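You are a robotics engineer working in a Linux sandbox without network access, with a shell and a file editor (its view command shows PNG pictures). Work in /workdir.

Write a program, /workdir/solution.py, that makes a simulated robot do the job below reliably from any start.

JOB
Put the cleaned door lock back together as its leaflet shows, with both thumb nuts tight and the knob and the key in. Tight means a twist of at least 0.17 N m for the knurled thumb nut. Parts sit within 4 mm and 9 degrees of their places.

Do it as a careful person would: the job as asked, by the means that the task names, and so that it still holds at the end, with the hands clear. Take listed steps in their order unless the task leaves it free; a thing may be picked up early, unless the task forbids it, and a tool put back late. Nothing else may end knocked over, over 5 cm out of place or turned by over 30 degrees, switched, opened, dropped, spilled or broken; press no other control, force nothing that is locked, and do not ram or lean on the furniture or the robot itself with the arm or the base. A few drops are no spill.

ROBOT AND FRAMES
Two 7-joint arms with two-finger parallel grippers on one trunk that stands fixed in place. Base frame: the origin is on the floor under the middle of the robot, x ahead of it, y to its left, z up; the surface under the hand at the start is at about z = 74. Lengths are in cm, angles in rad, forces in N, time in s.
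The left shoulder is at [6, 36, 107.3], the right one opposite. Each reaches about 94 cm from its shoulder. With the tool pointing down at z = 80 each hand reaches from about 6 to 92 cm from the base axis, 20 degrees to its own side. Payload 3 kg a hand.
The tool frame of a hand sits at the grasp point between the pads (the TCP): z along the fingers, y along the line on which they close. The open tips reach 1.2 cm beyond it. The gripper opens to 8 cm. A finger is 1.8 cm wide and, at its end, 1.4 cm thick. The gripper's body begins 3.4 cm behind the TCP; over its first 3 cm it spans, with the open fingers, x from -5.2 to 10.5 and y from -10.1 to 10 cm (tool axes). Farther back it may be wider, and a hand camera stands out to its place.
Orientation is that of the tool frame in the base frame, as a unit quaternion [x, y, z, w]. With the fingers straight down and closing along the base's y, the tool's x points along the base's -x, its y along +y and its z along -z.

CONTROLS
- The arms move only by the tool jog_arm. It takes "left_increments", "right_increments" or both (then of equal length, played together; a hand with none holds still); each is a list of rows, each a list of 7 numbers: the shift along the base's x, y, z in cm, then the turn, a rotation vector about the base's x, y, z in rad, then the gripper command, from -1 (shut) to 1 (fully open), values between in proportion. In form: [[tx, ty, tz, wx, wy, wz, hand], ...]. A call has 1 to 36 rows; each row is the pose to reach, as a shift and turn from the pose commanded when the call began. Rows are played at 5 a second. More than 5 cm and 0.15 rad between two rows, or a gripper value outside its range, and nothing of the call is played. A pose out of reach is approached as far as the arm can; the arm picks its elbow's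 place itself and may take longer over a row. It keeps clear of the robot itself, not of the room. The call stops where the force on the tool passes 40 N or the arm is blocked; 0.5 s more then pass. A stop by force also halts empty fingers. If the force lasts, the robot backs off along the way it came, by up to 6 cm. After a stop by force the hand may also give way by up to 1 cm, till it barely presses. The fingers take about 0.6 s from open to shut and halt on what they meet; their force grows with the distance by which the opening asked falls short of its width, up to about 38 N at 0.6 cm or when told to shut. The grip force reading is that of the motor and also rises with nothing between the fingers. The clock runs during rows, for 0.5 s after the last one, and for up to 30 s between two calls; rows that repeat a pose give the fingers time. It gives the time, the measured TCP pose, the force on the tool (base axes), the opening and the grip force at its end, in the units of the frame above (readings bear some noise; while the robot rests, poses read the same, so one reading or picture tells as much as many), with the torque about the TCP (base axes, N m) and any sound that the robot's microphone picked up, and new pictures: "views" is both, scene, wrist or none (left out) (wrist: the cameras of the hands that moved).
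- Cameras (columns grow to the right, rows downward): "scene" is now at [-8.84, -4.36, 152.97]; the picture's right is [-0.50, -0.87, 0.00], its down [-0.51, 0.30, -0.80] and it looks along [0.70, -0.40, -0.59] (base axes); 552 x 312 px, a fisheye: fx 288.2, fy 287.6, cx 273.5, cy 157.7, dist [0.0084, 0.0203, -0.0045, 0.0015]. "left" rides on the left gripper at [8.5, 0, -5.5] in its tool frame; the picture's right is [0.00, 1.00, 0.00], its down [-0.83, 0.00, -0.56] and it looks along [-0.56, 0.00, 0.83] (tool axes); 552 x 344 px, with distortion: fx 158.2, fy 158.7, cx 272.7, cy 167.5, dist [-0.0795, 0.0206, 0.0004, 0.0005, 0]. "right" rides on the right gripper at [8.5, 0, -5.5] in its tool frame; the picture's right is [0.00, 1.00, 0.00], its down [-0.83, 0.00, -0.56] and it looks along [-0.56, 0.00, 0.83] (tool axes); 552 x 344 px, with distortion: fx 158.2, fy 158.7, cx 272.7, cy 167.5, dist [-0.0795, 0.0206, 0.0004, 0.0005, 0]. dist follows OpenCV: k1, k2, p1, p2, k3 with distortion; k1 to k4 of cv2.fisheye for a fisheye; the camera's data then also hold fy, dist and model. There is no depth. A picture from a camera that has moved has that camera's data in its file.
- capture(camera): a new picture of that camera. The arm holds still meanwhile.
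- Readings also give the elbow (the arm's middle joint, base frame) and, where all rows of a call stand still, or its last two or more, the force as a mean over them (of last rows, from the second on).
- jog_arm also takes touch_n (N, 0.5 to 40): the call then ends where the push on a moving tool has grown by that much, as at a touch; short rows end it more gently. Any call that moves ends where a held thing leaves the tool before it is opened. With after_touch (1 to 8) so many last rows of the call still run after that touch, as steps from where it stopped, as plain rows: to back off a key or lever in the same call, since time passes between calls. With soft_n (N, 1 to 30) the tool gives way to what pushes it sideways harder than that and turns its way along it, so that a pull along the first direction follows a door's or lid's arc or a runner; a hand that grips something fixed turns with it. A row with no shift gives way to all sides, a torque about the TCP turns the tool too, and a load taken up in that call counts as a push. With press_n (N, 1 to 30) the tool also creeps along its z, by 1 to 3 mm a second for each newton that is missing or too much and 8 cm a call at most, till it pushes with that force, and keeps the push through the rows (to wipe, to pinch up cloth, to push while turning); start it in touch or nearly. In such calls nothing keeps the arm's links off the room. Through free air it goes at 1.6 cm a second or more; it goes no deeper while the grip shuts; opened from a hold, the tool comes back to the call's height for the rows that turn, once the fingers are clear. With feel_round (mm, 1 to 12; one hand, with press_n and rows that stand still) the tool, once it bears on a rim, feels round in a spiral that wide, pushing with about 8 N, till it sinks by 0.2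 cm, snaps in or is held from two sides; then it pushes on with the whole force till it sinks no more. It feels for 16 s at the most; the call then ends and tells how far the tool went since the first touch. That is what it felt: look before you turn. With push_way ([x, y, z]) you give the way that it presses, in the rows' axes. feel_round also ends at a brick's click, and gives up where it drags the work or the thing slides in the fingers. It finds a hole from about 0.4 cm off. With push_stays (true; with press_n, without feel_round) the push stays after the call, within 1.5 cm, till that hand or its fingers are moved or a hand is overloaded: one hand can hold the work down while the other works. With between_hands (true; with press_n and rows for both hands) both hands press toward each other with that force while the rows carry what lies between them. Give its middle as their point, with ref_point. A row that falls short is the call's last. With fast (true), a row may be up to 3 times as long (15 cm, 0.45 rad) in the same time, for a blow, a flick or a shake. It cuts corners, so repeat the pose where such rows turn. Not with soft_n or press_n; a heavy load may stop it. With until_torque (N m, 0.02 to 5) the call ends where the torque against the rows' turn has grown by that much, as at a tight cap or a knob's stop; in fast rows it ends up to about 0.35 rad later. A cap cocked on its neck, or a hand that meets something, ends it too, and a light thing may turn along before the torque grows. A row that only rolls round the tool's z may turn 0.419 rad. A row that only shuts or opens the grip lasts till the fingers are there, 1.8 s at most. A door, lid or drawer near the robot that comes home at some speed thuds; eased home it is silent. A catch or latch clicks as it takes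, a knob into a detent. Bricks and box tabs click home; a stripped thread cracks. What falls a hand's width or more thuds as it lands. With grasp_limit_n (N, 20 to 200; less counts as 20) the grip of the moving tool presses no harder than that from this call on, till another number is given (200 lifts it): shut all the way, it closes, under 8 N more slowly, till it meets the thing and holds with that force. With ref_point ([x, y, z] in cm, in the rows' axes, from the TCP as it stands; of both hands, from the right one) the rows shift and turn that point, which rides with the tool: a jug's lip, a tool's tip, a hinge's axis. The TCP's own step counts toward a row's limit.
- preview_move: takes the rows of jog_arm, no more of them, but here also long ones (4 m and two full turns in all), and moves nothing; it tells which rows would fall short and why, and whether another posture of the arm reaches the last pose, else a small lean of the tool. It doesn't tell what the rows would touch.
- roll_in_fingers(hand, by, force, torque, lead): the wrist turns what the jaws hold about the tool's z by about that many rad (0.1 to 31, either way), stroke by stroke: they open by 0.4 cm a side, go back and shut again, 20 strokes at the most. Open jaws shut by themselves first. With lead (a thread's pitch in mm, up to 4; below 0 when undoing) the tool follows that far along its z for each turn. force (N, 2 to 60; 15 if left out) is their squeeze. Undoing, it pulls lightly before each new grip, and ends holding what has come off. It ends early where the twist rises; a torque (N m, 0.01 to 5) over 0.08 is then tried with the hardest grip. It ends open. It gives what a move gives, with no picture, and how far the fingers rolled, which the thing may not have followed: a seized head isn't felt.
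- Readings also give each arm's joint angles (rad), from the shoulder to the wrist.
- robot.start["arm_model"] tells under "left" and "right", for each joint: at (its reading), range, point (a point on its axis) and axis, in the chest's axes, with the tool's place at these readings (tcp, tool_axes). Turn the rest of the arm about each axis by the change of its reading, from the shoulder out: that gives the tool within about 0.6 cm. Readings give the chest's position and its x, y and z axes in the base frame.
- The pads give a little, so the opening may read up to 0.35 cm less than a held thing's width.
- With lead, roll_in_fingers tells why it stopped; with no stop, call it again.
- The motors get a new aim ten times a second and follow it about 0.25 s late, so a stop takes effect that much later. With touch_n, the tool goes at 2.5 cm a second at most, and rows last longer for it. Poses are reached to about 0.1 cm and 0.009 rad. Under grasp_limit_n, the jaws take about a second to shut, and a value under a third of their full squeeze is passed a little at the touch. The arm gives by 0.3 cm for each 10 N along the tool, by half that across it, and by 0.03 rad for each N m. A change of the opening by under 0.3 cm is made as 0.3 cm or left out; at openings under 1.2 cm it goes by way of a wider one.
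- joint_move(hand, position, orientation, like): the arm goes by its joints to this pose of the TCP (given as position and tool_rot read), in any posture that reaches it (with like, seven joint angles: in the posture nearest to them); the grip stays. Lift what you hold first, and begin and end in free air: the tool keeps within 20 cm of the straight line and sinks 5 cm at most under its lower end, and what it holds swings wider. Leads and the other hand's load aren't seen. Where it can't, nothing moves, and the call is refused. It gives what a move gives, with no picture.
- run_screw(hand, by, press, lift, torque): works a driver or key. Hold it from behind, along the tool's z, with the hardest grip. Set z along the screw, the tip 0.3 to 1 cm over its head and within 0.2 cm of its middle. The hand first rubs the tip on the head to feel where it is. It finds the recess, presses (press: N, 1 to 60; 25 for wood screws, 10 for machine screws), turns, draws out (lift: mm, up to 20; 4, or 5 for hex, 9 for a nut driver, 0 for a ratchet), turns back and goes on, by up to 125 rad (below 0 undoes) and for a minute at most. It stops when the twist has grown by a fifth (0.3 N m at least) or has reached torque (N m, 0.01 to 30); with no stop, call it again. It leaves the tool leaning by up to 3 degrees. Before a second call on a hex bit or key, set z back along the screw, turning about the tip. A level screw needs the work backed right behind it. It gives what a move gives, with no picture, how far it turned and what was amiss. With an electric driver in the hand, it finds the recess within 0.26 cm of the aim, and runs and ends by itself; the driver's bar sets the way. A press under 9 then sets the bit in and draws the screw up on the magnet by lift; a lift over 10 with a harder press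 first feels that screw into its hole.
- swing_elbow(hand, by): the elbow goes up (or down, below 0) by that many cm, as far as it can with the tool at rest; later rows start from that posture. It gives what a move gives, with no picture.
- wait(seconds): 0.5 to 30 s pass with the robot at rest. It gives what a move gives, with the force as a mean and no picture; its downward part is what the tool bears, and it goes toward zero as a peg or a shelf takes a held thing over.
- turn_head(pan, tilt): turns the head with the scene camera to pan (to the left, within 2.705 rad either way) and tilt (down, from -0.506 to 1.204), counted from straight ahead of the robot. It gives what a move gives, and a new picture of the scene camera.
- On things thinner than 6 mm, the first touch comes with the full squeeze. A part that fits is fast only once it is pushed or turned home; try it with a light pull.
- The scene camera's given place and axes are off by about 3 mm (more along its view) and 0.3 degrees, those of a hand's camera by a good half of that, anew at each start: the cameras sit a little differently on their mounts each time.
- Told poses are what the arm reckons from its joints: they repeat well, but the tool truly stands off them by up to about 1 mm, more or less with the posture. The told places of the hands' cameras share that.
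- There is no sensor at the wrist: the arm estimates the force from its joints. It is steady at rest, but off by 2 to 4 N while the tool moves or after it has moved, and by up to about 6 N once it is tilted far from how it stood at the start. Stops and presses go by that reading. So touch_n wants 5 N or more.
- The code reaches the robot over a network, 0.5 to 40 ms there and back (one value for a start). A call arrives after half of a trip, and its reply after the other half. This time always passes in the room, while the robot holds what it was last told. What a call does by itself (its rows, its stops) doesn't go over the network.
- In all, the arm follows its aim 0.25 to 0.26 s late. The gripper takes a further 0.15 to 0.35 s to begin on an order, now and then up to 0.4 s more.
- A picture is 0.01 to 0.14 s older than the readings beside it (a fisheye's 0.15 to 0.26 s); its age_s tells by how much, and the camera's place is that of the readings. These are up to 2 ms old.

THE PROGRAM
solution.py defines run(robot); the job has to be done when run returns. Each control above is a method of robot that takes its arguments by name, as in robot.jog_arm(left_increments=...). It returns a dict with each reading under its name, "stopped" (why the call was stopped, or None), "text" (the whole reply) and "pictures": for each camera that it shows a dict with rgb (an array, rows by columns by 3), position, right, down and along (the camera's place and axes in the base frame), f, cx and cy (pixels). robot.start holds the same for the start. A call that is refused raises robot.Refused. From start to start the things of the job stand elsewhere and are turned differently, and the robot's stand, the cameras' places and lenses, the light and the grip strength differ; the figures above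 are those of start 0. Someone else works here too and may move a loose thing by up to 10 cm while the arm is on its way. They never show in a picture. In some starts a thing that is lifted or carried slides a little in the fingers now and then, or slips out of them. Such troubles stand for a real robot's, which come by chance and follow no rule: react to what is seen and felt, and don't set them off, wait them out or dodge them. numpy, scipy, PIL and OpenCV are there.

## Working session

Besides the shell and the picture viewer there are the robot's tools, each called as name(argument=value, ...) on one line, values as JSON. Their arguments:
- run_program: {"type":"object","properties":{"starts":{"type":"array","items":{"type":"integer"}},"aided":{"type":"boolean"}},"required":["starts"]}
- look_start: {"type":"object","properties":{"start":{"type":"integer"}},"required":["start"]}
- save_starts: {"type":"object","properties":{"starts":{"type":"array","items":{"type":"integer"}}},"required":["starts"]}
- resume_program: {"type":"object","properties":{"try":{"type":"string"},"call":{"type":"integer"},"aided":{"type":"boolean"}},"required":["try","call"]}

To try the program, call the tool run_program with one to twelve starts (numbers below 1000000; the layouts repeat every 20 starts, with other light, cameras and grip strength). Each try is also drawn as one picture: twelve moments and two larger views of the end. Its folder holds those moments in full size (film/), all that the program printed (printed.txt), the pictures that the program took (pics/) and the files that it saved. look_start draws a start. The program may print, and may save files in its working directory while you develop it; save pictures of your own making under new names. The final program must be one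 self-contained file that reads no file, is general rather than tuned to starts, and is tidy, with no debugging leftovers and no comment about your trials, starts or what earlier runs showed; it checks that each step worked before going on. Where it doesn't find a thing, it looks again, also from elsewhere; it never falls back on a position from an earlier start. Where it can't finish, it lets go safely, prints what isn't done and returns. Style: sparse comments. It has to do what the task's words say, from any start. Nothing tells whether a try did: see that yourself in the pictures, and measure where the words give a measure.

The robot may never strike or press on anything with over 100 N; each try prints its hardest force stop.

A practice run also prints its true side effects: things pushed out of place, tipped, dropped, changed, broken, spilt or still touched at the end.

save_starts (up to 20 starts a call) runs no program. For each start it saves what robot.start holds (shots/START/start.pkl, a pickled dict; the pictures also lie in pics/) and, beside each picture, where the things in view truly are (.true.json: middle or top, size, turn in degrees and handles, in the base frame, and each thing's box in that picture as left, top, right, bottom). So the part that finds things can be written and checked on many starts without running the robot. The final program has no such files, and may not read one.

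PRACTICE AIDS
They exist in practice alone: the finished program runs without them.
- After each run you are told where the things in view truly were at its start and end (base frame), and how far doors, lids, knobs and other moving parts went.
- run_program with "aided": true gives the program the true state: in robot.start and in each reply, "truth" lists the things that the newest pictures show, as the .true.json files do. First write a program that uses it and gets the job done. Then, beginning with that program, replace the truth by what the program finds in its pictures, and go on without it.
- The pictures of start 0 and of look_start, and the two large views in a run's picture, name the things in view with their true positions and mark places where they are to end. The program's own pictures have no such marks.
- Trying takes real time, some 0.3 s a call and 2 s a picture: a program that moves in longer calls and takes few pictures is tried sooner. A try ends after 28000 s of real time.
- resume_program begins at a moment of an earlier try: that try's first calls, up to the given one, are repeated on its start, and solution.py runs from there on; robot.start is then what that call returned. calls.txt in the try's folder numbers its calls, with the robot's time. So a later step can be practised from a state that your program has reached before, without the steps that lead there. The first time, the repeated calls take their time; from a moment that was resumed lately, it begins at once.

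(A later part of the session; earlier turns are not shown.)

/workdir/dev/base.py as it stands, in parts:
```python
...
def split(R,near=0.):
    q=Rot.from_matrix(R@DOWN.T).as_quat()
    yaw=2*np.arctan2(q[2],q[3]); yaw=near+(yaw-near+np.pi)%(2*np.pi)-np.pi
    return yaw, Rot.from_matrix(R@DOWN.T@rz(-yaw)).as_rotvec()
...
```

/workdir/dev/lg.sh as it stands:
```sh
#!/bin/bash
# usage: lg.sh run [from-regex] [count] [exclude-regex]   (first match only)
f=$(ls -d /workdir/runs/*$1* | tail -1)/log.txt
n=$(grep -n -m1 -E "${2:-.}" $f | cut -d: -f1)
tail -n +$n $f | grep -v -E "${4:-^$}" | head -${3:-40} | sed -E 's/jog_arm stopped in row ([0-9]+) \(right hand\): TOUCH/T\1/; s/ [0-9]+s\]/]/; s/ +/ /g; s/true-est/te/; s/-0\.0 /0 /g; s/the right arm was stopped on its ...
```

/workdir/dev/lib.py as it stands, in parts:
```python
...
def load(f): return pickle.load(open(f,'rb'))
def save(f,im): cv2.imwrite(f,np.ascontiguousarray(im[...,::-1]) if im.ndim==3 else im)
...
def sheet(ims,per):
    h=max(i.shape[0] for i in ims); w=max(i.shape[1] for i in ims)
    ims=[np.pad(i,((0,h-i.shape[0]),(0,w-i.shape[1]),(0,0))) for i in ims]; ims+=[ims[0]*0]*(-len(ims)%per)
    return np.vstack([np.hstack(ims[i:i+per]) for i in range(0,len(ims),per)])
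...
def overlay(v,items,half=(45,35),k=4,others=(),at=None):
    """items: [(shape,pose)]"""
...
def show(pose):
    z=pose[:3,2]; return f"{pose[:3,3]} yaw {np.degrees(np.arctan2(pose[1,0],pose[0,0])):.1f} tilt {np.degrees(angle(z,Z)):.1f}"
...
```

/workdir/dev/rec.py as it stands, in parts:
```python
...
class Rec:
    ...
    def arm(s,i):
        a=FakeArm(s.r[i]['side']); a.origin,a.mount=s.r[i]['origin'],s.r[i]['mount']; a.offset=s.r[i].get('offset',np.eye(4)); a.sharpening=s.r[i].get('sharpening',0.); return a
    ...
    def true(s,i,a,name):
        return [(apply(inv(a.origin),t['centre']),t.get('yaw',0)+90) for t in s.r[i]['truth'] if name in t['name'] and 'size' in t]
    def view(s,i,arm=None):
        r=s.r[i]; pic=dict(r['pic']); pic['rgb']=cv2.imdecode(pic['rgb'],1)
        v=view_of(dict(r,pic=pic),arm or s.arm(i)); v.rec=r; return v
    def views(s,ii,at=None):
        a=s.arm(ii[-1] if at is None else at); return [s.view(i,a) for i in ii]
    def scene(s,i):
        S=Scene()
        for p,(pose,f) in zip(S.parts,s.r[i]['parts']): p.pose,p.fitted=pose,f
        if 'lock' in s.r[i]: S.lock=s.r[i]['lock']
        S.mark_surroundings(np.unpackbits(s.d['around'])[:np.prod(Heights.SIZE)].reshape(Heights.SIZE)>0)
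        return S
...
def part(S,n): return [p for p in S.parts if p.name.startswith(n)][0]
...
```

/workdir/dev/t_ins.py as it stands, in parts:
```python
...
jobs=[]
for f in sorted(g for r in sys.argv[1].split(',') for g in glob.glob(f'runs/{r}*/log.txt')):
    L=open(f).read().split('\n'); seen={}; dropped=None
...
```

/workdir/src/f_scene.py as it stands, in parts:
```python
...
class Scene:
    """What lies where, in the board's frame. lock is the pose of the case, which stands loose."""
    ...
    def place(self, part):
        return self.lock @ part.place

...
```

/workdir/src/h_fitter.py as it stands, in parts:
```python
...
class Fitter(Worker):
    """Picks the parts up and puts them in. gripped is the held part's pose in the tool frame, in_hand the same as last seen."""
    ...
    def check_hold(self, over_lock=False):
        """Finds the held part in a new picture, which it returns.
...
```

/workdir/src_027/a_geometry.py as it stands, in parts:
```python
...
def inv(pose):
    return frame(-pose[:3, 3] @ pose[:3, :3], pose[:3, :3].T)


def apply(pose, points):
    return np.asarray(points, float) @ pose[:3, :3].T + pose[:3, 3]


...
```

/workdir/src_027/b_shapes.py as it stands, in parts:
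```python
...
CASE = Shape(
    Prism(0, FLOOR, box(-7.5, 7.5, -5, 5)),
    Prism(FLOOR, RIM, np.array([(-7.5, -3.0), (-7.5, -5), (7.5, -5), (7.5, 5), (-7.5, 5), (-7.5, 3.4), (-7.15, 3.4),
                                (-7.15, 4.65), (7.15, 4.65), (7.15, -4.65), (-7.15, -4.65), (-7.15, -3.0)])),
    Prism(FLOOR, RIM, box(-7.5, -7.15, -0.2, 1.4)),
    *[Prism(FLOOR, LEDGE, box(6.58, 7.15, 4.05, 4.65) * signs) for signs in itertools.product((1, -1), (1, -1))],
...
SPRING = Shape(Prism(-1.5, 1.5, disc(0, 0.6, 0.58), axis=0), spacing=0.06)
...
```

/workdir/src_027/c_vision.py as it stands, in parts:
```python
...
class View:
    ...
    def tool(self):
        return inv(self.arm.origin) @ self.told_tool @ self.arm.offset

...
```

View /workdir/runs/028_start146/film.png

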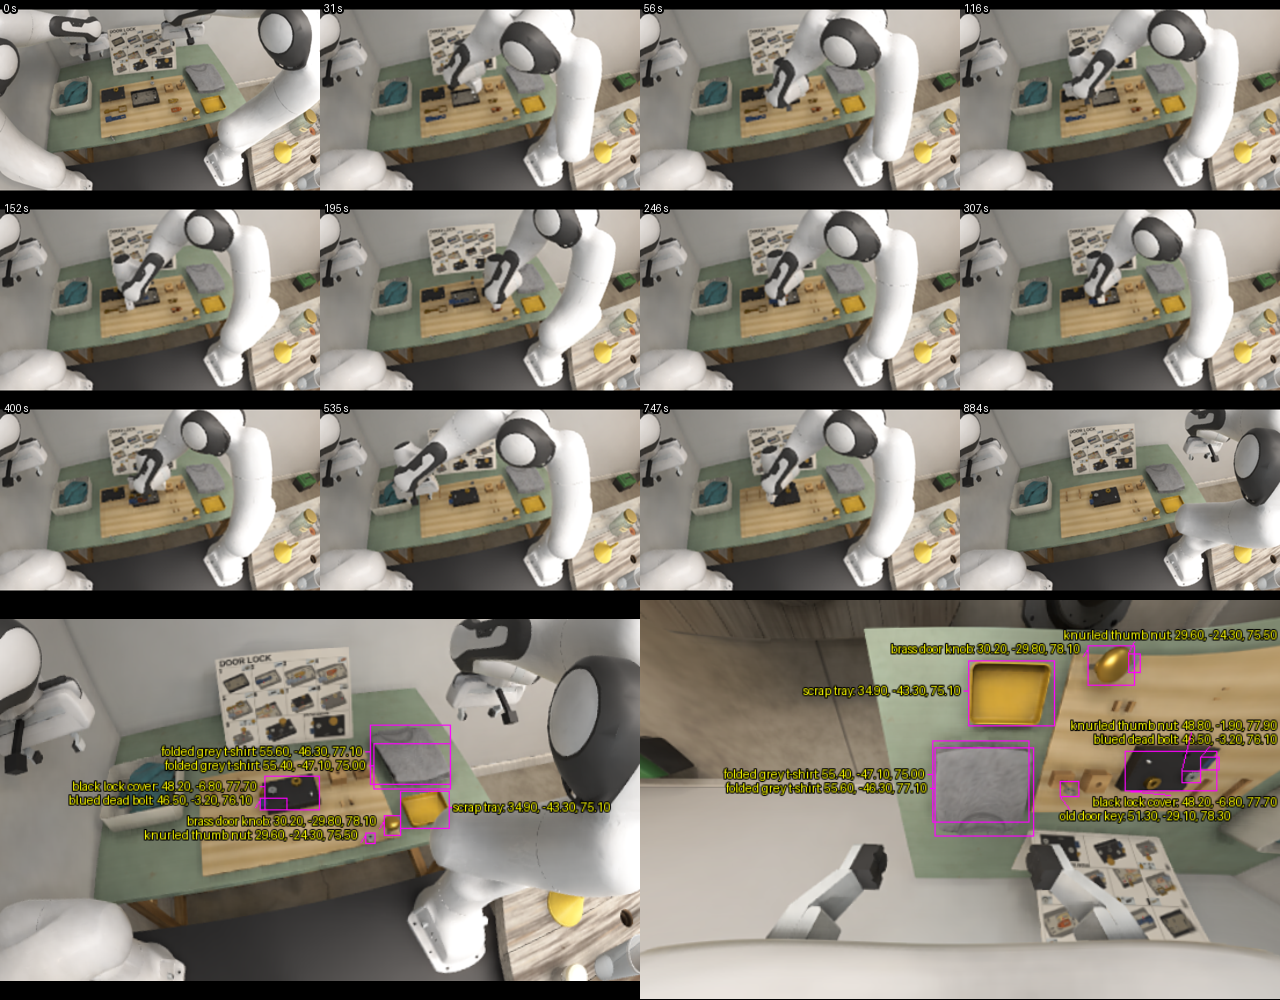

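```bash
cd /workdir && for s in 133 131 145 141 137; do echo "== $s"; grep -B14 -m2 "insert TROUBLE the .* doesn't go in" runs/028_start$s/log.txt | grep -E "step|TROUBLE|grip " | sed -E 's/ [0-9]+s\]/]/; s/ +/ /g' | cut -c1-110 | tail -9; done
```

```text
== 133
[87] step touch 2.11 F [-.10 .40 -.10] 
[94] step touch 2.11 F [.10 .70 .10] 
[101] step touch 2.10 F [-.50 .10 -.90] 
[106] step touch 2.10 F [-.70 1.40 -1.00] 
[113] step touch 2.11 F [-.10 .70 -1.50] 
[114] insert TROUBLE the dead bolt doesn't go in
== 131
[134] step touch 2.12 F [-1.30 -1.20 .90] 
[141] step touch 2.14 F [-2.10 .20 .90] 
[142] insert TROUBLE the dead bolt doesn't go in
[298] step touch 2.17 F [-1.40 0 .90] 
[304] step touch 1.83 F [-1.10 .50 -.80] 
[311] step touch 1.52 F [-1.80 -1.30 2.00] 
[318] step touch 0.88 F [-1.90 .40 3.20] 
[325] step touch 2.08 F [-3.10 .90 1.10] 
[326] insert TROUBLE the latch doesn't go in
== 145
[201] step touch 0.58 F [-.40 -.50 .80] 
[207] step touch 0.59 F [.30 -1.20 -.70] 
[214] step touch 0.59 F [-.10 -1.40 .20] 
[221] step touch 0.59 F [-.10 -.50 1.10] 
[228] step touch 0.58 F [.40 -.50 1.60] 
[229] insert TROUBLE the latch doesn't go in
== 141
[344] step touch 0.60 F [-.20 .40 .30] 
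[352] step down 0.51 F [-1.20 -4.00 12.20] 
[359] step touch 0.55 F [.40 .10 .50] 
[365] step touch 0.55 F [-.20 1.50 1.10] 
[372] step touch 2.21 F [-1.80 .70 1.30] 
[373] insert TROUBLE the latch doesn't go in
== 137
[218] step down 0.14 F [-1.30 1.30 2.50] 
[240] grip spring v70 0.47 w 1.08/1.16 F 32.3 hold [-.01 0 .07] 
[254] step touch 1.03 F [-.40 3.10 -.10] 
[255] insert TROUBLE the spring doesn't go in
```

```bash
cd /workdir && cat dev/t_tab.py | head -20; for s in 133 131; do W=150 bash dev/lg.sh 028_start$s "inspect v.* dead" 44 'swing_to|check_case' | head -32; echo; done
```

```text
import re,glob,sys,collections
T=collections.defaultdict(list)
for f in sorted(g for r in sys.argv[1:] for g in glob.glob(f'runs/{r}_*/log.txt')):
    n=0
    for l in open(f):
        if 'next_move' in l: n=0; cur=l
        m=re.search(r'step touch (-?[\d.]+)',l)
        if m and float(m[1])>.45: n+=1
        m=re.search(r'insert (.*) short (\S+) camera yaw (\d+)',l)
        if m: T[m[1]].append((int(round(int(m[3])/15)*15)%360,n))
        m=re.search(r"insert TROUBLE the (.*) doesn't go in",l)
        if m: T[m[1]].append((-1,n))
for k,v in T.items():
    d=collections.defaultdict(list)
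    for a,n in v: d[a].append(n)
    print(k,' | '.join(f"{a}: {''.join(map(str,ns))}" for a,ns in sorted(d.items())))
[54] inspect v16 dead bolt 1.04 [-15.7 -13.51 -0. ] yaw 0.1 tilt 0.0 te [-0.05 -0.1 0.02] yaw 0 tilt 0 
[54] next_move right dead bolt cost 2.0 open 4.4 lean 0 -> lock 
[60] grip dead bolt v19 0.69 w 2.58/2.56 F 29.2 hold [-.02 0 .03] 
[62] check_hold v20 0.35/0.38 [0 -.03 -.02](0 0 0) 
[66] check_hold v21 0.48/0.52 [.01 -.01 -.04](0 0 0) 
[68] check_hold v22 0.47/0.51 [.02 0 -.03](0 0 0) 
[73] step touch 2.12 F [-.20 .50 -.40] 
[75] check_hold v23 0.46/0.50 [.01 -.02 -.03](0 0 0) 
[80] step touch 2.12 F [-1.10 -1.00 .90] 
[82] check_hold v24 0.47/0.51 [.02 -.02 -.04](0 0 0) 
[87] step touch 2.11 F [-.10 .40 -.10] 
[89] check_hold v25 0.47/0.50 [0 -.04 -.04](0 0 0) 
[94] step touch 2.11 F [.10 .70 .10] 
[96] check_hold v26 0.47/0.51 [.01 -.02 -.03](0 0 0) 
[101] step touch 2.10 F [-.50 .10 -.90] 
[103] check_hold v27 0.46/0.50 [0 -.05 -.03](0 0 0) 
[106] step touch 2.10 F [-.70 1.40 -1.00] 
[108] check_hold v28 0.46/0.51 [.02 -.03 -.05](0 1 0) 
[113] step touch 2.11 F [-.10 .70 -1.50] 
[114] insert TROUBLE the dead bolt doesn't go in
[119] step down 0.01 F [-1.40 2.10 -.90] 
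[123] recover 
[130] inspect v29 dead bolt ASTRAY 0.90 [ 0.05 -14.01 -0. ] yaw -90.2 tilt 0.0 te [-0.01 -0.03 0.02] yaw -90 tilt 0 
[130] next_move right dead bolt cost 2.0 open 3.6 lean 0 -> lock 
[137] grip dead bolt v32 0.68 w 2.58/2.56 F 28.8 hold [.01 0 .01] 
[139] check_hold v33 0.41/0.48 [.02 .02 0](0 0 0) 
[143] check_hold v34 0.35/0.49 [-.05 .03 -.01](0 0 0) 
[145] check_hold v35 0.33/0.48 [-.03 .05 0](0 0 0) 
[150] step touch 2.11 F [-.40 .60 -.60] 
[152] check_hold v36 0.45/0.58 [-.05 .03 -.02](0 0 0) 
[157] step touch 2.11 F [.10 0 -.10] 
[159] check_hold v37 0.40/0.54 [-.07 .05 -.02](0 0 0) 

[53] inspect v16 dead bolt 0.72 [-15.82 -15.63 0. ] yaw 6.5 tilt 0.0 te [7.92 1.71 0.02] yaw 5 tilt 0 
[59] inspect v16 dead bolt 0.49 [-15.82 -15.63 0. ] yaw 6.5 tilt 0.0 te [7.92 1.71 0.02] yaw 5 tilt 0 
[59] inspect v16 dead bolt ASTRAY 0.37 [-15.82 -15.63 0. ] yaw 6.5 tilt 0.0 te [7.92 1.71 0.02] yaw 5 tilt 0 (9s)
[77] survey dea:1.07@-8,-14 bra:1.29@15,-6 cop:1.24@15,-12 lat:1.11@-15,-5 fol:0.94@13,7 spr:0.84@5,8 cov:1.25@-18,7 fir:1.04@-0,-17 sec:0.93@13,14 ke
[84] inspect v31 dead bolt 1.08 [ -7.91 -13.87 -0. ] yaw 5.3 tilt 0.0 te [ 0.01 -0.05 0.02] yaw 5 tilt 0 
[84] next_move right dead bolt cost 2.0 open 4.4 lean 0 -> lock 
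[90] grip dead bolt v34 0.71 w 2.57/2.56 F 37.2 hold [-.03 0 -.01] 
[92] check_hold v35 0.31/0.33 [.04 -.03 0](0 0 0) 
[96] check_hold v36 0.38/0.39 [.01 -.03 -.02](0 0 0) 
[98] check_hold v37 0.34/0.36 [.04 -.03 -.01](0 0 0) 
[103] step touch 2.13 F [-1.80 -.90 1.00] 
[105] check_hold v38 0.38/0.39 [.03 -.04 -.01](0 0 0) 
[110] step touch 2.11 F [-1.30 -.20 1.10] 
[112] check_hold v39 0.36/0.36 [.02 -.03 -.01](0 0 0) 
[116] step touch 2.14 F [-.70 -.30 2.10] 
[118] check_hold v40 0.32/0.35 [.04 -.04 -.01](0 0 0) 
[120] step touch 2.13 F [-1.30 -.30 1.20] 
[122] check_hold v41 0.33/0.35 [.02 -.03 -.01](0 0 0) 
[127] step touch 2.12 F [-1.10 -.70 1.10] 
[129] check_hold v42 0.29/0.33 [.02 -.07 -.01](0 0 0) 
[134] step touch 2.12 F [-1.30 -1.20 .90] 
[136] check_hold v43 0.33/0.35 [.02 -.04 -.02](0 0 0) 
[141] step touch 2.14 F [-2.10 .20 .90] 
[142] insert TROUBLE the dead bolt doesn't go in
[148] step touch 0.26 F [-1.00 .70 .10] 
[152] recover 
[160] inspect v44 dead bolt ASTRAY 1.05 [ -6.1 -10.91 0.14] yaw 149.2 tilt 1.7 te [ 0.09 -0.11 0.08] yaw 149 tilt 2 
[160] next_move right dead bolt cost 1.5 open 4.4 lean 2 -> lock 
[166] grip dead bolt v47 0.74 w 2.57/2.56 F 37.4 hold [.05 0 .04] 
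[168] check_hold v48 0.61/0.65 [0 -.06 -.01](0 0 0) 
[173] check_hold v49 0.49/0.63 [.03 .01 -.02](0 0 0) 
[175] check_hold v50 0.55/0.65 [.01 .01 -.01](0 0 0) 
```

```bash
cd /workdir && python dev/t_tab.py 024 025 026 | cut -c1-200 | head -7; echo; python dev/t_tab.py 028 | cut -c1-200; head -3 runs/028_start133/log.txt | cut -c1-200; grep -h "calibrate right" runs/028*/log.txt | cut -c1-170; W=150 bash dev/lg.sh 028_start133 "^\[130" 44 'swing_to|check_hold' | head -22
```

```text
dead bolt -1: 77 | 0: 002001114 | 180: 000000000260000020
brass lever 0: 00000000000000 | 90: 00 | 180: 000000 | 270: 0000
copper lever 0: 0000000000000000 | 90: 0 | 180: 0000000 | 270: 00
latch 0: 0320001000000020211 | 180: 00001010
follower 60: 0 | 75: 00000 | 90: 00 | 240: 00 | 255: 000001 | 270: 0000001 | 300: 000
knob 0: 0 | 15: 21 | 30: 111 | 45: 1 | 75: 1 | 150: 4 | 165: 1002 | 180: 000000 | 195: 11 | 210: 22 | 225: 0 | 240: 001001 | 255: 00 | 285: 0 | 315: 11 | 330: 01
spring -1: 1111111111 | 0: 000000000000000 | 180: 0000000000

dead bolt -1: 77 | 0: 011 | 180: 0200010
brass lever 0: 0000000000
copper lever 0: 0000001000
latch -1: 756 | 0: 101031002 | 180: 3
follower 75: 0 | 255: 000 | 270: 00000 | 285: 0 | 300: 0
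spring -1: 1 | 0: 00000000 | 180: 0
cover 315: 0000000101
first nut 30: 0 | 75: 0 | 90: 0 | 255: 0000 | 285: 0 | 315: 0
second nut 0: 0 | 30: 0 | 45: 0 | 90: 00 | 240: 00 | 345: 0
key 0: 00000011
knob 30: 1 | 45: 00 | 240: 100 | 255: 0 | 315: 01
[0 0s] /workdir/runs/028_start133
[26 55s]    ! jog_arm stopped in row 13 (right hand): TOUCH
[26 55s] calibrate right origin [48.12 -6.55 74.9 ] yaw -89.9 tilt 0.0 mount [-.24 -.02 -.27](0 0 0) off 0.02 sup 0.44 (7s)
[26 58s] calibrate right origin [48.11 -6.44 74.9 ] yaw -90.1 tilt 0.0 mount [.03 .07 -.30](0 0 0) off 0.08 sup 0.64 (7s)
[26 55s] calibrate right origin [48.12 -6.55 74.9 ] yaw -89.9 tilt 0.0 mount [-.24 -.02 -.27](0 0 0) off 0.02 sup 0.44 (7s)
[26 58s] calibrate right origin [48.04 -6.51 74.86] yaw -89.9 tilt 0.0 mount [.15 -.14 -.38](0 0 0) off 0.02 sup 0.50 (7s)
[26 56s] calibrate right origin [48.06 -6.45 74.93] yaw -90.0 tilt 0.0 mount [.06 -.08 -.23](0 0 0) off 0.03 sup 0.56 (8s)
[26 55s] calibrate right origin [47.95 -6.42 74.9 ] yaw -90.3 tilt 0.0 mount [.01 -.19 .32](0 0 0) off 0.08 sup 0.62 (8s)
[26 56s] calibrate right origin [47.92 -6.6  74.91] yaw -90.1 tilt 0.0 mount [.17 .04 -.32](0 0 0) off -0.00 sup 0.46 (8s)
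[26 56s] calibrate right origin [48.12 -6.45 74.91] yaw -90.1 tilt 0.0 mount [.14 -.10 .07](0 0 0) off 0.07 sup 0.55 (8s)
[26 58s] calibrate right origin [47.93 -6.43 74.84] yaw -90.0 tilt 0.0 mount [.33 -.11 .31](0 0 0) off 0.10 sup 0.61 (8s)
[25 56s] calibrate right origin [48.02 -6.41 74.9 ] yaw -90.0 tilt 0.0 mount [.02 .05 .20](0 0 0) off 0.12 sup 0.60 (7s)
[26 57s] calibrate right origin [47.89 -6.47 74.89] yaw -90.1 tilt 0.0 mount [.02 .25 -.38](0 0 0) off -0.02 sup 0.59 (7s)
[130] inspect v29 dead bolt ASTRAY 0.90 [ 0.05 -14.01 -0. ] yaw -90.2 tilt 0.0 te [-0.01 -0.03 0.02] yaw -90 tilt 0 
[130] next_move right dead bolt cost 2.0 open 3.6 lean 0 -> lock 
[137] grip dead bolt v32 0.68 w 2.58/2.56 F 28.8 hold [.01 0 .01] 
[143] check_case 1:0.60 [.03 -.01 0](0 0 0) 
[145] check_case 1:0.60 [-.02 .02 0](0 0 0) 
[150] step touch 2.11 F [-.40 .60 -.60] 
[152] check_case 1:0.60 [0 -.01 0](0 0 0) 
[157] step touch 2.11 F [.10 0 -.10] 
[159] check_case 1:0.60 [0 .01 0](0 0 0) 
[165] step down 0.09 F [-1.20 .60 1.00] 
[165] insert dead bolt short 0.00 camera yaw 179 
[175] verify v38 dea ok 0.60/0.61[.06 -.04 0](0 0 0) te [-0.01 -0.05 0.02] yaw 0 tilt 0 lock 0.47 [-.02 -.03 0](0 0 0) case te [-.03 -.09] 0 
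 others 
[181] inspect v41 brass lever 1.03 [14.97 -6.09 1. ] yaw -0.2 tilt 0.0 te [-0.01 -0.05 0.02] yaw 0 tilt 0 
[181] next_move right brass lever cost 0.0 open 4.4 lean 0 -> lock 
[188] grip brass lever v44 0.63 w 2.49/2.56 F 28.8 hold [.03 0 0] 
[194] check_case 1:0.52 [.02 -.01 0](0 0 0) 
[196] check_case 1:0.47 [0 .02 0](0 0 0) 
[201] step down 0.12 F [-.10 -.70 1.90] 
[201] insert brass lever short 0.00 camera yaw 360 
[210] verify v48 bra ok 0.50/0.56[.02 .01 0](0 0 -1) te [-0.07 -0.02 0.02] yaw -1 tilt 0 lock 0.45 [0 -.02 0](0 0 0) case te [-.05 -.10] 0 
 others dea ok 0.49/0.52[.12 -.02 0](0 0 0) 
```

```bash
cd /workdir && cat > dev/t_held.py <<'E'
# overlays of held part and case in recorded views; usage: run views...
from rec import *
R=Rec(sys.argv[1]); ims=[]
for i in map(int,sys.argv[2:]):
    v=R.view(i); S=R.scene(i+1); r=R.r[i+1]; P=part(S,R.r[i]['held']); pose=v.tool@r['in_hand']; A=R.arm(i)
    T=R.true(i,A,P.name.split()[-1] if 'nut' in P.name else P.name); C=R.true(i,A,'case')
    print(i,'est',apply(pose,P.shape.centre).round(2),'true',[(c.round(2),y) for c,y in T],'lock',show(S.lock),[(c.round(2),y) for c,y in C],'place',apply(S.place(P),P.shape.centre).round(2))
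    ims.append(overlay(v,[(P.shape,pose),(CASE,S.lock)],(75,70),3,at=apply(v.tool,[1.5,0,1.5])))
save('tmp/o.png',sheet(ims,3))
E
python dev/t_held.py 028_start133 21 22 27 34 35 37
```

```text
21 est [-3.69 -1.66  4.42] true [(array([-3.75, -1.72,  4.4 ]), -1.0)] lock [ 0.034 -0.01   0.   ] yaw 0.1 tilt 0.0 [(array([-0.05, -0.12,  1.5 ]), 0.0)] place [-3.65 -1.61  1.17]
22 est [-3.67 -1.65  3.36] true [(array([-3.75, -1.72,  3.3 ]), -1.0)] lock [ 0.035 -0.028  0.   ] yaw -0.1 tilt 0.0 [(array([-0.05, -0.12,  1.5 ]), 0.0)] place [-3.65 -1.62  1.17]
27 est [-3.83 -1.58  3.4 ] true [(array([-3.85, -1.62,  3.4 ]), -1.0)] lock [ 0.009 -0.002  0.   ] yaw -0.2 tilt 0.0 [(array([-0.05, -0.12,  1.5 ]), 0.0)] place [-3.68 -1.59  1.17]
34 est [-3.61 -1.65  4.35] true [(array([-3.65, -1.72,  4.4 ]), 0.0)] lock [ 0.049 -0.019  0.   ] yaw -0.1 tilt 0.0 [(array([-0.05, -0.12,  1.5 ]), 0.0)] place [-3.64 -1.61  1.17]
35 est [-3.68 -1.67  3.37] true [(array([-3.65, -1.72,  3.4 ]), 0.0)] lock [ 0.031 -0.003  0.   ] yaw -0.2 tilt 0.0 [(array([-0.05, -0.12,  1.5 ]), 0.0)] place [-3.66 -1.59  1.17]
37 est [-3.62 -1.57  3.4 ] true [(array([-3.65, -1.62,  3.4 ]), 0.0)] lock [ 0.036 -0.003  0.   ] yaw -0.2 tilt 0.0 [(array([-0.05, -0.12,  1.5 ]), 0.0)] place [-3.65 -1.59  1.17]
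```

View /workdir/tmp/o.png

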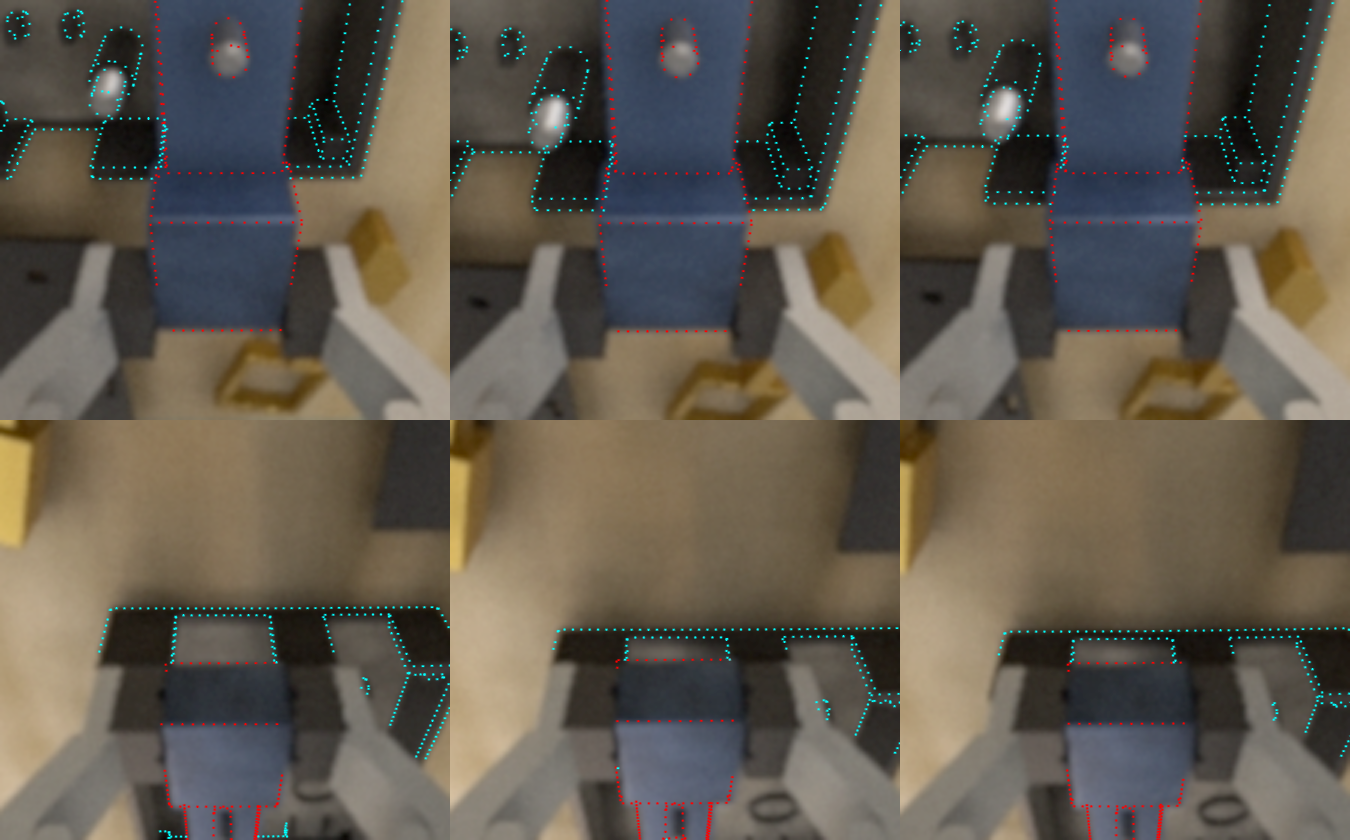

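```bash
cd /workdir && for s in 145 141; do n=$(grep -n "insert TROUBLE the latch" runs/028_start$s/log.txt | head -1 | cut -d: -f1); sed -n "$((n-26)),$((n+22))p" runs/028_start$s/log.txt | grep -v "swing_to" | sed -E 's/ [0-9]+s\]/]/; s/ +/ /g; s/check_hold/ch/; s/check_case/cc/; s/\(0 0 0\)//; s/^\[[0-9]+\] //' | cut -c1-100 | awk '{printf "%s%s",$0,(/step|insert|verify|inspect|move|others/?"\n":" | ")}'; echo; done
```

```text
next_move right latch cost 0.8 open 2.6 lean 0 -> lock 
grip latch v50 0.68 w 0.76/0.8 F 45.5 hold [-.05 0 .03]  | ch v51 0.57/0.59 [-.03 -.04 0]  | ch v52 0.33/0.47 [-.02 -.03 -.38](0 -4 0) SLID  | cc 1:0.48 [.01 -.06 0]  | ch v53 0.54/0.54 [-.01 -.01 0]  | cc 1:0.51 [.01 .01 0]  | step down 0.58 F [-.50 -4.00 13.40] 
ch v54 0.48/0.58 [.01 0 0](0 -1 0)  | cc 1:0.46 [-.01 0 0]  | step touch 0.60 F [.30 -1.10 .40] 
ch v55 0.46/0.55 [.01 0 0]  | cc 1:0.49 [-.03 -.03 0]  | step touch 0.58 F [-.40 -.50 .80] 
ch v56 0.43/0.53 [.01 0 0]  | cc 1:0.49 [.01 .04 0]  | step touch 0.59 F [.30 -1.20 -.70] 
ch v57 0.46/0.56 [.02 0 0](0 -1 0)  | cc 1:0.47 [.01 -.02 0]  | step touch 0.59 F [-.10 -1.40 .20] 
ch v58 0.47/0.57 [0 0 0]  | cc 1:0.52 [-.02 .01 0]  | step touch 0.59 F [-.10 -.50 1.10] 
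ch v59 0.44/0.53 [.02 0 0]  | cc 1:0.45 [-.01 -.06 0]  | step touch 0.58 F [.40 -.50 1.60] 
insert TROUBLE the latch doesn't go in
step touch 0.38 F [1.00 -.20 .40] 
recover  | inspect v60 latch ASTRAY 1.06 [-12.07 -7.89 0. ] yaw -90.3 tilt 0.0 true-est [0.04 0.14 0.08] yaw -9
next_move right latch cost 0.0 open 2.6 lean 0 -> lock 
grip latch v63 0.63 w 0.76/0.8 F 44.5 hold [.03 0 -.02]  | ch v64 0.54/0.59 [-.02 .01 0]  | ch v65 0.56/0.60 [-.07 -.05 0]  | cc 1:0.48 [-.02 .09 0]  | ch v66 0.62/0.65 [-.09 -.04 0]  | cc 1:0.47 [-.01 -.01 0]  | step down 0.14 F [1.30 -.90 3.50] 
insert latch short 0.02 camera yaw 359 
verify v67 lat ok 0.60/0.62[.02 .03 0] true-est [0.08 0.07 0.08] yaw -1 tilt 0 lock 0.52 [-.12 .14 0
 others dea ok 0.54/0.55[-.01 0 0] bra ok 0.54/0.56[-.03 .02 0](0 0 0) cop ok 0.56/0.61[-.03 .05 0](
inspect v70 follower 0.96 [ 27.43 -13.19 -0.11] yaw 100.1 tilt 88.2 true-est [0.1 0.13 0.04] yaw -71
next_move right follower cost 16.1 open 3.2 lean 23 -> [ 6.77 -14.17 1.23] yaw -110.4 tilt 88.2 
grip TROUBLE the grip on the follower failed | recover  | inspect v74 follower 0.87 [ 29.18 -12.53 -0.06] yaw -70.4 tilt 88.6 true-est [0.05 0.16 0.1 ] yaw -5
next_move left follower cost 7.8 open 3.2 lean 8 -> [ 5.96 -14.42 0.46] yaw 91.0 tilt 32.0 
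calibrate left origin [47.85 -6.43 74.84] yaw -90.0 tilt 0.0 mount [.15 -.31 .28] off 0.07 sup 0.50  | 
next_move right latch cost 0.9 open 2.6 lean 0 -> lock 
grip latch v81 0.63 w 0.76/0.8 F 39.9 hold [.04 0 -.02]  | ch v82 0.54/0.55 [-.05 0 0]  | ch v83 0.14/0.49 [-.08 -.03 0]  | cc 1:0.53 [.03 -.04 0]  | ch v84 0.29/0.46 [0 -.03 -.30](0 -2 -1) SLID  | cc 1:0.51 [.01 -.04 0]  | step down 0.53 F [-5.10 -.90 12.70] 
ch v85 0.51/0.56 [.05 -.02 0]  | cc 1:0.56 [0 .06 0]  | step touch 0.56 F [-.80 -1.10 -.20] 
ch v86 0.51/0.56 [.04 -.02 0]  | cc 1:0.52 [-.01 -.03 0]  | step touch 0.60 F [-.20 .40 .30] 
ch v87 0.44/0.52 [.06 -.03 0]  | cc 1:0.55 [.02 .09 0]  | step down 0.51 F [-1.20 -4.00 12.20] 
ch v88 0.45/0.53 [.02 -.02 0]  | cc 1:0.47 [-.02 0 0]  | step touch 0.55 F [.40 .10 .50] 
ch v89 0.47/0.51 [.03 -.02 0]  | cc 1:0.52 [.01 .03 0]  | step touch 0.55 F [-.20 1.50 1.10] 
ch v90 0.45/0.60 [-.13 -.02 .21](0 1 0) SLID  | cc 1:0.53 [-.02 -.10 0]  | step touch 2.21 F [-1.80 .70 1.30] 
insert TROUBLE the latch doesn't go in
step down 0.04 F [1.00 .10 0] 
recover  | inspect v91 latch ASTRAY 1.03 [ -3.06 -10.96 -0. ] yaw 29.6 tilt 0.0 true-est [ 0.05 -0.07 0.02] yaw
next_move right latch cost 0.0 open 2.6 lean 0 -> lock 
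grip latch v94 0.53 w 0.76/0.8 F 40.1 hold [-.06 0 .02]  | ch v95 0.33/0.39 [.02 0 0]  | ch v96 0.41/0.45 [-.06 .01 0]  | cc 1:0.53 [-.01 .06 0]  | ch v97 0.40/0.52 [-.05 .01 0]  | cc 1:0.56 [.02 -.02 0]  | step touch 2.05 F [-.70 .60 -1.70] 
ch v98 0.50/0.59 [-.03 -.05 0]  | cc 1:0.55 [-.01 -.01 0]  | step down 0.11 F [-.60 .50 2.30] 
insert latch short -0.01 camera yaw 358 
verify v99 lat ok 0.59/0.62[.11 .04 0] true-est [ 0.01 -0.1 0.01] yaw -3 tilt 0 lock 0.54 [-.02 .32 
 others dea ok 0.58/0.59[.06 0 0](0 0 -1) bra ok 0.51/0.55[.01 .02 0](0 0 1) cop ok 0.51/0.61[.03 .0
inspect v102 follower 1.05 [-18.19 -9.01 0. ] yaw 33.2 tilt 0.0 true-est [ 0.06 -0.16 0. ] yaw -147 
next_move right follower cost 0.0 open 3.4 lean 0 -> lock 
grip follower v105 0.62 w 1.56/1.64 F 39.8 hold [.02 0 -.04]  | ch v106 0.57/0.59 [0 -.01 0]  | ch v107 0.51/0.54 [.06 .01 0]  | 
```

```bash
cd /workdir && cat > dev/t_slid.py <<'E'
# true in-hand motion (plumb tool axes) against the estimate, for each carry
from rec import *
for f in sorted(g for r in sys.argv[1:] for g in glob.glob(f'runs/{r}_*')):
    R=Rec(f[5:]); first=None
    for i,r in enumerate(R.r[:-1]):
        if 'check_hold' not in r['tag']: first=None; continue
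        S=R.scene(i); P=part(S,r['held']); A=R.arm(i); tool=inv(A.origin)@r['pose']@A.offset; n=R.r[i+1]
        g0=r['gripped'] if first is None else g0
        T=[t for t in r['truth'] if P.name.replace('first ','').replace('second ','') in t['name'] and 'size' in t]
        if not T: continue
        C=[apply(inv(tool),apply(inv(A.origin),t['centre']))-apply(g0,P.shape.centre) for t in T]; j=np.argmin([np.linalg.norm(c) for c in C]); c=C[j]
        e=apply(n['in_hand'],P.shape.centre)-apply(g0,P.shape.centre) if n['held']==r['held'] and 'check_hold' in n['tag'] else None
        if first is None or np.linalg.norm(c-last)>.2:
            if np.linalg.norm(c)>.27 and np.linalg.norm(c)<3: print(f[5:8],f[14:],P.name[:6],f'v{i}',r['tag'][-18:-11],'true',c.round(1),'tilt',T[j].get('tilt',0),'est',e if e is None else e.round(1))
        first=1; last=c
E
python dev/t_slid.py 024 025 028 | cut -c1-120
```

```text
024 63 follow v63 /lift true [ 0.3 -0.  -0. ] tilt 3 est None
024 63 cover v111 /lift true [-0.1 -0.1  0.4] tilt 0 est [ 0.1  0.  -0. ]
024 63 cover v124 /lift true [-0.1 -0.   0.3] tilt 0 est [-0.  -0.   0.3]
024 63 cover v137 /lift true [-0.  -0.   0.4] tilt 0 est [-0.1 -0.   0.4]
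024 63 knob v240 /lift true [-0.  -0.6 -0.2] tilt 2 est [-0. -0. -0.]
024 63 knob v298 /lift true [ 1.  -0.5 -0.5] tilt 71 est [ 0. -0.  0.]
024 63 knob v343 /lift true [-1.3 -0.1 -0.7] tilt 65 est [-1.  -0.  -0.4]
024 63 knob v359 /insert true [-0.2 -0.1 -0.3] tilt 21 est [-0.2 -0.2 -0.1]
024 66 knob v176 /lift true [-0.   0.6  0. ] tilt 71 est None
024 67 dead b v26 /insert true [0.2 0.1 0.4] tilt 5 est [0.  0.  0.2]
024 67 key v149 /lift true [0.1 0.  0.6] tilt 0 est [-0.  0. -0.]
024 74 knob v143 /lift true [ 0.3 -0.   0. ] tilt 1 est [ 0.2 -0.  -0.1]
025 80 knob v161 /lift true [ 0.1 -0.5 -0. ] tilt 72 est None
025 82 knob v23 /lift true [ 0.3 -0.1  0.1] tilt 0 est [ 0. -0.  0.]
025 82 latch v58 /insert true [0.1 0.  0.7] tilt 4 est [ 0.  -0.   0.5]
025 82 spring v114 /lift true [ 0.3 -0.   0. ] tilt 1 est None
025 88 key v174 /insert true [ 0.5 -0.  -0.1] tilt 9 est [-0. -0. -0.]
025 95 dead b v20 /lift true [0.1 0.1 0.3] tilt 3 est [ 0.  -0.   0.3]
025 95 dead b v21 /insert true [ 0.1 -0.   0.5] tilt 3 est [ 0.1 -0.   0.3]
025 95 second v108 /lift true [-0.1  0.   0.3] tilt 1 est None
028 131 follow v116 /lift true [-0.5 -0.   0. ] tilt 1 est None
028 148 knob v146 /lift true [ 0.1 -0.   0.3] tilt 72 est [ 0. -0.  0.]
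```

```bash
cd /workdir && python dev/t_held.py 028_start145 51 52 53 54 58 | cut -c1-150; cp tmp/o.png tmp/o1.png; python dev/t_held.py 028_start141 82 83 84 85 88 | cut -c1-150; sed -i 's/(75,70),3,at=apply(v.tool,\[1.5,0,1.5\])/(60,75),3,at=apply(v.tool,[2.5,0,1.5])/; s/sheet(ims,3)/sheet(ims,4)/' dev/t_held.py; python dev/t_held.py 028_start145 51 52 53 54 >/dev/null
```

```text
51 est [-24.56  -8.43   2.33] true [(array([-24.43,  -8.45,   2.46]), 182.0)] lock [-0.032  0.03   0.   ] yaw -0.2 tilt 0.0 [(array([0.07, 0.07, 1.56]
52 est [-2.54  2.42  4.75] true [(array([-2.74,  2.57,  4.46]), 0.0)] lock [-0.021 -0.032  0.   ] yaw -0.1 tilt 0.0 [(array([0.07, 0.07, 1.56]), 0.0)]
53 est [-2.55  2.43  3.45] true [(array([-2.74,  2.57,  3.16]), 0.0)] lock [-0.015 -0.019  0.   ] yaw -0.0 tilt 0.0 [(array([0.07, 0.07, 1.56]), 0.0)]
54 est [-2.5   2.37  3.38] true [(array([-2.74,  2.47,  3.16]), 0.0)] lock [-0.021 -0.016  0.   ] yaw -0.0 tilt 0.0 [(array([-0.03,  0.07,  1.56]), 0.
58 est [-2.72  2.38  3.45] true [(array([-2.94,  2.47,  3.16]), 0.0)] lock [-0.064 -0.021  0.   ] yaw -0.0 tilt 0.0 [(array([-0.03,  0.07,  1.56]), 0.
82 est [  5.94 -11.     2.37] true [(array([  5.98, -11.11,   2.39]), 181.0)] lock [-0.023  0.205  0.   ] yaw -1.6 tilt 0.0 [(array([0.05, 0.08, 1.49]
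83 est [-2.56  2.67  4.38] true [(array([-2.65,  2.67,  4.39]), -1.0)] lock [0.004 0.169 0.   ] yaw -1.6 tilt 0.0 [(array([0.05, 0.08, 1.49]), -2.0)] 
84 est [-2.41  2.67  3.67] true [(array([-2.55,  2.67,  3.39]), -2.0)] lock [0.016 0.134 0.   ] yaw -1.5 tilt 0.0 [(array([0.05, 0.08, 1.49]), -2.0)] 
85 est [-2.45  2.62  3.42] true [(array([-2.65,  2.57,  3.09]), -2.0)] lock [0.018 0.189 0.   ] yaw -1.7 tilt 0.0 [(array([0.05, 0.18, 1.49]), -2.0)] 
88 est [-2.29  2.74  3.44] true [(array([-2.45,  2.67,  3.19]), -3.0)] lock [0.009 0.25  0.   ] yaw -2.1 tilt 0.0 [(array([0.05, 0.18, 1.49]), -2.0)] 
```

View /workdir/tmp/o.png

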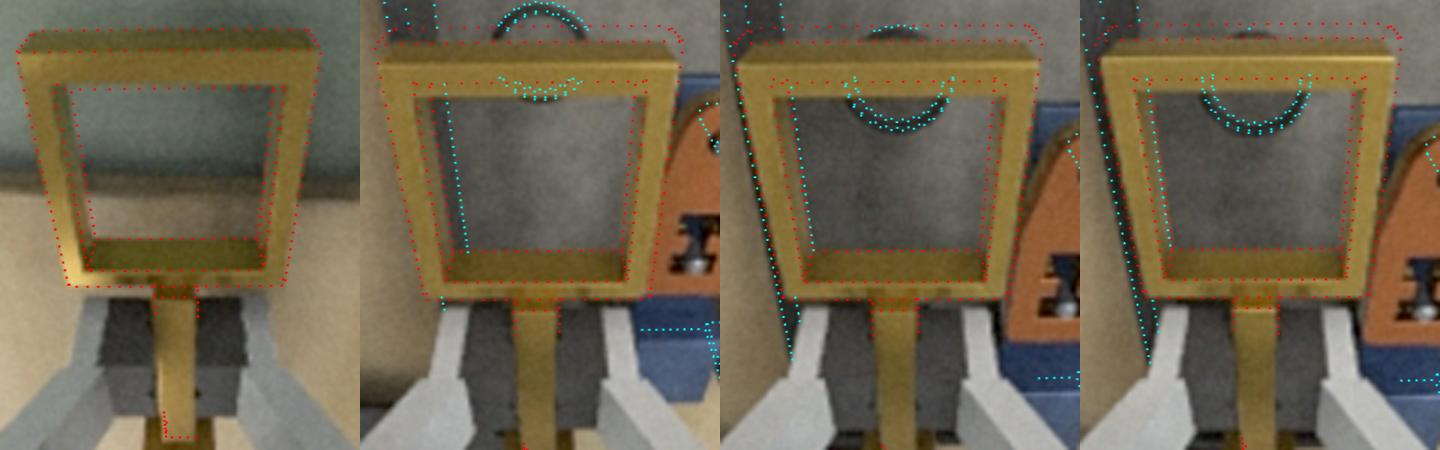

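```bash
cd /workdir && cat > dev/t_hold.py <<'E'
# replays check_hold on recorded views; usage: runs shard nshards -> tmp/hold_<tag><shard>.pkl
from rec import *
out=[]; tag=sys.argv[4]
class A_:
    def look(s): return s.v
for f in sorted(g for r in sys.argv[1].split(',') for g in glob.glob(f'runs/{r}*'))[int(sys.argv[2])::int(sys.argv[3])]:
    R=Rec(f[5:]); g=None; S=Scene()
    for i,r in enumerate(R.r[:-1]):
        if 'check_hold' not in r['tag']: g=None; continue
        P=part(S,r['held'])
        if P.tall or P.shape is SPRING: continue
        A=R.arm(i); F=Fitter.__new__(Fitter); F.arm=A_(); F.arm.v=v=R.view(i,A); F.held=P; F.gripped=g=r['gripped'] if g is None else g; g0=g
        T=[t for t in r['truth'] if P.name.replace('first ','').replace('second ','') in t['name'] and 'size' in t]
        try: F.check_hold('insert' in r['tag']); res=''
        except Trouble as e: res=str(e)[-20:]
        g=F.gripped
        c=min((apply(inv(v.tool),apply(inv(A.origin),t['centre'])) for t in T),key=np.linalg.norm,default=np.full(3,np.nan))
        out.append((f[5:8]+'/'+f[14:],i,P.name,c-apply(F.in_hand,P.shape.centre),g is not g0,res))
pickle.dump(out,open(f'tmp/hold_{tag}{sys.argv[2]}.pkl','wb'))
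E
cat > dev/t_hold2.py <<'E'
import pickle,sys,numpy as np,collections
np.set_printoptions(precision=2,suppress=True)
D={t:sorted(sum((pickle.load(open(f'tmp/hold_{t}{k}.pkl','rb')) for k in (0,1)),[]),key=lambda r:r[:2]) for t in sys.argv[1:]}
a,b=D[sys.argv[1]],D[sys.argv[-1]]
for n in sorted({r[2] for r in a}):
    print(n[:12].ljust(12),*[f"| n{len(e)} mean {np.mean(e,0)} sd {np.std(e,0)}" for d in D.values() for e in [np.array([r[3] for r in d if r[2]==n and np.linalg.norm(r[3])<1])]])
k=0
for r,q in zip(a,b):
    if (np.nanmax(np.abs(r[3]-q[3]),initial=0)>.12 or r[4:]!=q[4:] or len(D)==1 and (r[4] or r[5])) and k<45: k+=1; print(r[0],r[1],r[2][:7],r[3],'S'*r[4],r[5][:9],'->',q[3],'S'*q[4],q[5][:9])
E
(time (python dev/t_hold.py 024,025,028 0 2 a & python dev/t_hold.py 024,025,028 1 2 a; wait)) 2>&1 | grep -v "^$\|user\|sys"; python dev/t_hold2.py a 2>&1 | grep -v Warn
```

```text
real	1m54.460s
brass lever  | n86 mean [ 0.03 -0.02 -0.03] sd [0.07 0.06 0.05]
copper lever | n87 mean [ 0.01 -0.01 -0.04] sd [0.09 0.05 0.05]
cover        | n91 mean [-0.02 -0.02  0.01] sd [0.08 0.05 0.06]
dead bolt    | n134 mean [0.02 0.   0.01] sd [0.09 0.06 0.07]
first nut    | n100 mean [-0.02 -0.02 -0.02] sd [0.08 0.05 0.05]
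follower     | n100 mean [-0.01 -0.02 -0.02] sd [0.09 0.05 0.05]
latch        | n143 mean [-0.   -0.02 -0.  ] sd [0.1  0.06 0.12]
second nut   | n83 mean [ 0.   -0.03 -0.02] sd [0.09 0.06 0.05]
024/63 20 dead bo [0.1  0.01 0.34] S  -> [0.1  0.01 0.34] S 
024/63 21 dead bo [0.17 0.04 0.06] S  -> [0.17 0.04 0.06] S 
024/63 51 latch [-0.04  0.01 -0.38] S  -> [-0.04  0.01 -0.38] S 
024/63 112 cover [-0.03  0.01  0.01] S  -> [-0.03  0.01  0.01] S 
024/63 124 cover [-0.02 -0.01 -0.02] S  -> [-0.02 -0.01 -0.02] S 
024/63 137 cover [0.04 0.   0.02] S  -> [0.04 0.   0.02] S 
024/64 74 latch [-0.1   0.02 -0.39] S  -> [-0.1   0.02 -0.39] S 
024/67 20 dead bo [-0.55 -0.06 -0.13] S  slid in  -> [-0.55 -0.06 -0.13] S  slid in 
024/67 26 dead bo [0.13 0.02 0.17] S  -> [0.13 0.02 0.17] S 
024/73 21 dead bo [-0.06  0.08  0.18] S  -> [-0.06  0.08  0.18] S 
024/74 28 dead bo [-0.08 -0.03  0.37] S  -> [-0.08 -0.03  0.37] S 
024/74 29 dead bo [-0.09  0.02  0.1 ] S  -> [-0.09  0.02  0.1 ] S 
024/74 117 second  [ 0.29 -0.05  0.07] S  slid in  -> [ 0.29 -0.05  0.07] S  slid in 
024/76 62 latch [-0.02  0.02 -0.01] S  -> [-0.02  0.02 -0.01] S 
025/80 67 latch [ 0.02 -0.04 -0.1 ] S  -> [ 0.02 -0.04 -0.1 ] S 
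025/80 68 latch [ 0.09 -0.01 -0.07] S  -> [ 0.09 -0.01 -0.07] S 
025/80 69 latch [ 0.    0.01 -0.04] S  -> [ 0.    0.01 -0.04] S 
025/81 65 latch [ 0.   -0.    0.12] S  -> [ 0.   -0.    0.12] S 
025/81 66 latch [ 0.09 -0.   -0.12] S  -> [ 0.09 -0.   -0.12] S 
025/82 58 latch [0.13 0.04 0.12] S  -> [0.13 0.04 0.12] S 
025/90 62 latch [-0.11  0.05  0.04] S  -> [-0.11  0.05  0.04] S 
025/95 20 dead bo [ 0.12  0.09 -0.05] S  -> [ 0.12  0.09 -0.05] S 
025/95 108 second  [ 0.09  0.01 -0.01] S  slid in  -> [ 0.09  0.01 -0.01] S  slid in 
028/131 82 latch [ 0.01 -0.02  0.07] S  -> [ 0.01 -0.02  0.07] S 
028/131 84 latch [ 0.02 -0.02  0.07] S  -> [ 0.02 -0.02  0.07] S 
028/131 85 latch [ 0.03 -0.01 -0.05] S  -> [ 0.03 -0.01 -0.05] S 
028/131 95 latch [ 0.05 -0.04  0.02] S  -> [ 0.05 -0.04  0.02] S 
028/131 97 latch [ 0.01 -0.07  0.12] S  -> [ 0.01 -0.07  0.12] S 
028/131 98 latch [ 0.1   0.   -0.01] S  slid in  -> [ 0.1   0.   -0.01] S  slid in 
028/131 106 latch [-0.04 -0.13  0.03] S  -> [-0.04 -0.13  0.03] S 
028/131 107 latch [-0.21 -0.07 -0.03] S  -> [-0.21 -0.07 -0.03] S 
028/131 116 followe [-0.01 -0.04  0.23] S  slid in  -> [-0.01 -0.04  0.23] S  slid in 
028/131 153 first n [ 0.24 -0.08  0.03] S  slid in  -> [ 0.24 -0.08  0.03] S  slid in 
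028/133 68 latch [-0.07  0.02  0.02] S  -> [-0.07  0.02  0.02] S 
028/136 42 copper  [ 0.04 -0.04 -0.12] S  -> [ 0.04 -0.04 -0.12] S 
028/136 198 first n [ 0.07 -0.05 -0.  ] S  slid in  -> [ 0.07 -0.05 -0.  ] S  slid in 
028/136 203 first n [ 0.07 -0.06 -0.01] S  slid in  -> [ 0.07 -0.06 -0.01] S  slid in 
028/136 213 first n [ 0.17  0.   -0.12] S  slid in  -> [ 0.17  0.   -0.12] S  slid in 
028/136 233 first n [ 0.24  0.04 -0.08] S  slid in  -> [ 0.24  0.04 -0.08] S  slid in 
028/137 41 copper  [0.1  0.01 0.01] S  -> [0.1  0.01 0.01] S 
028/137 53 latch [ 0.05  0.04 -0.02] S  -> [ 0.05  0.04 -0.02] S 
028/138 70 followe [-0.31 -0.05 -0.04] S  -> [-0.31 -0.05 -0.04] S 
028/139 85 latch [-0.07 -0.09  0.04] S  -> [-0.07 -0.09  0.04] S 
028/139 86 latch [-0.09 -0.02  0.06] S  -> [-0.09 -0.02  0.06] S 
028/139 87 latch [-0.11 -0.07 -0.16] S  -> [-0.11 -0.07 -0.16] S 
```

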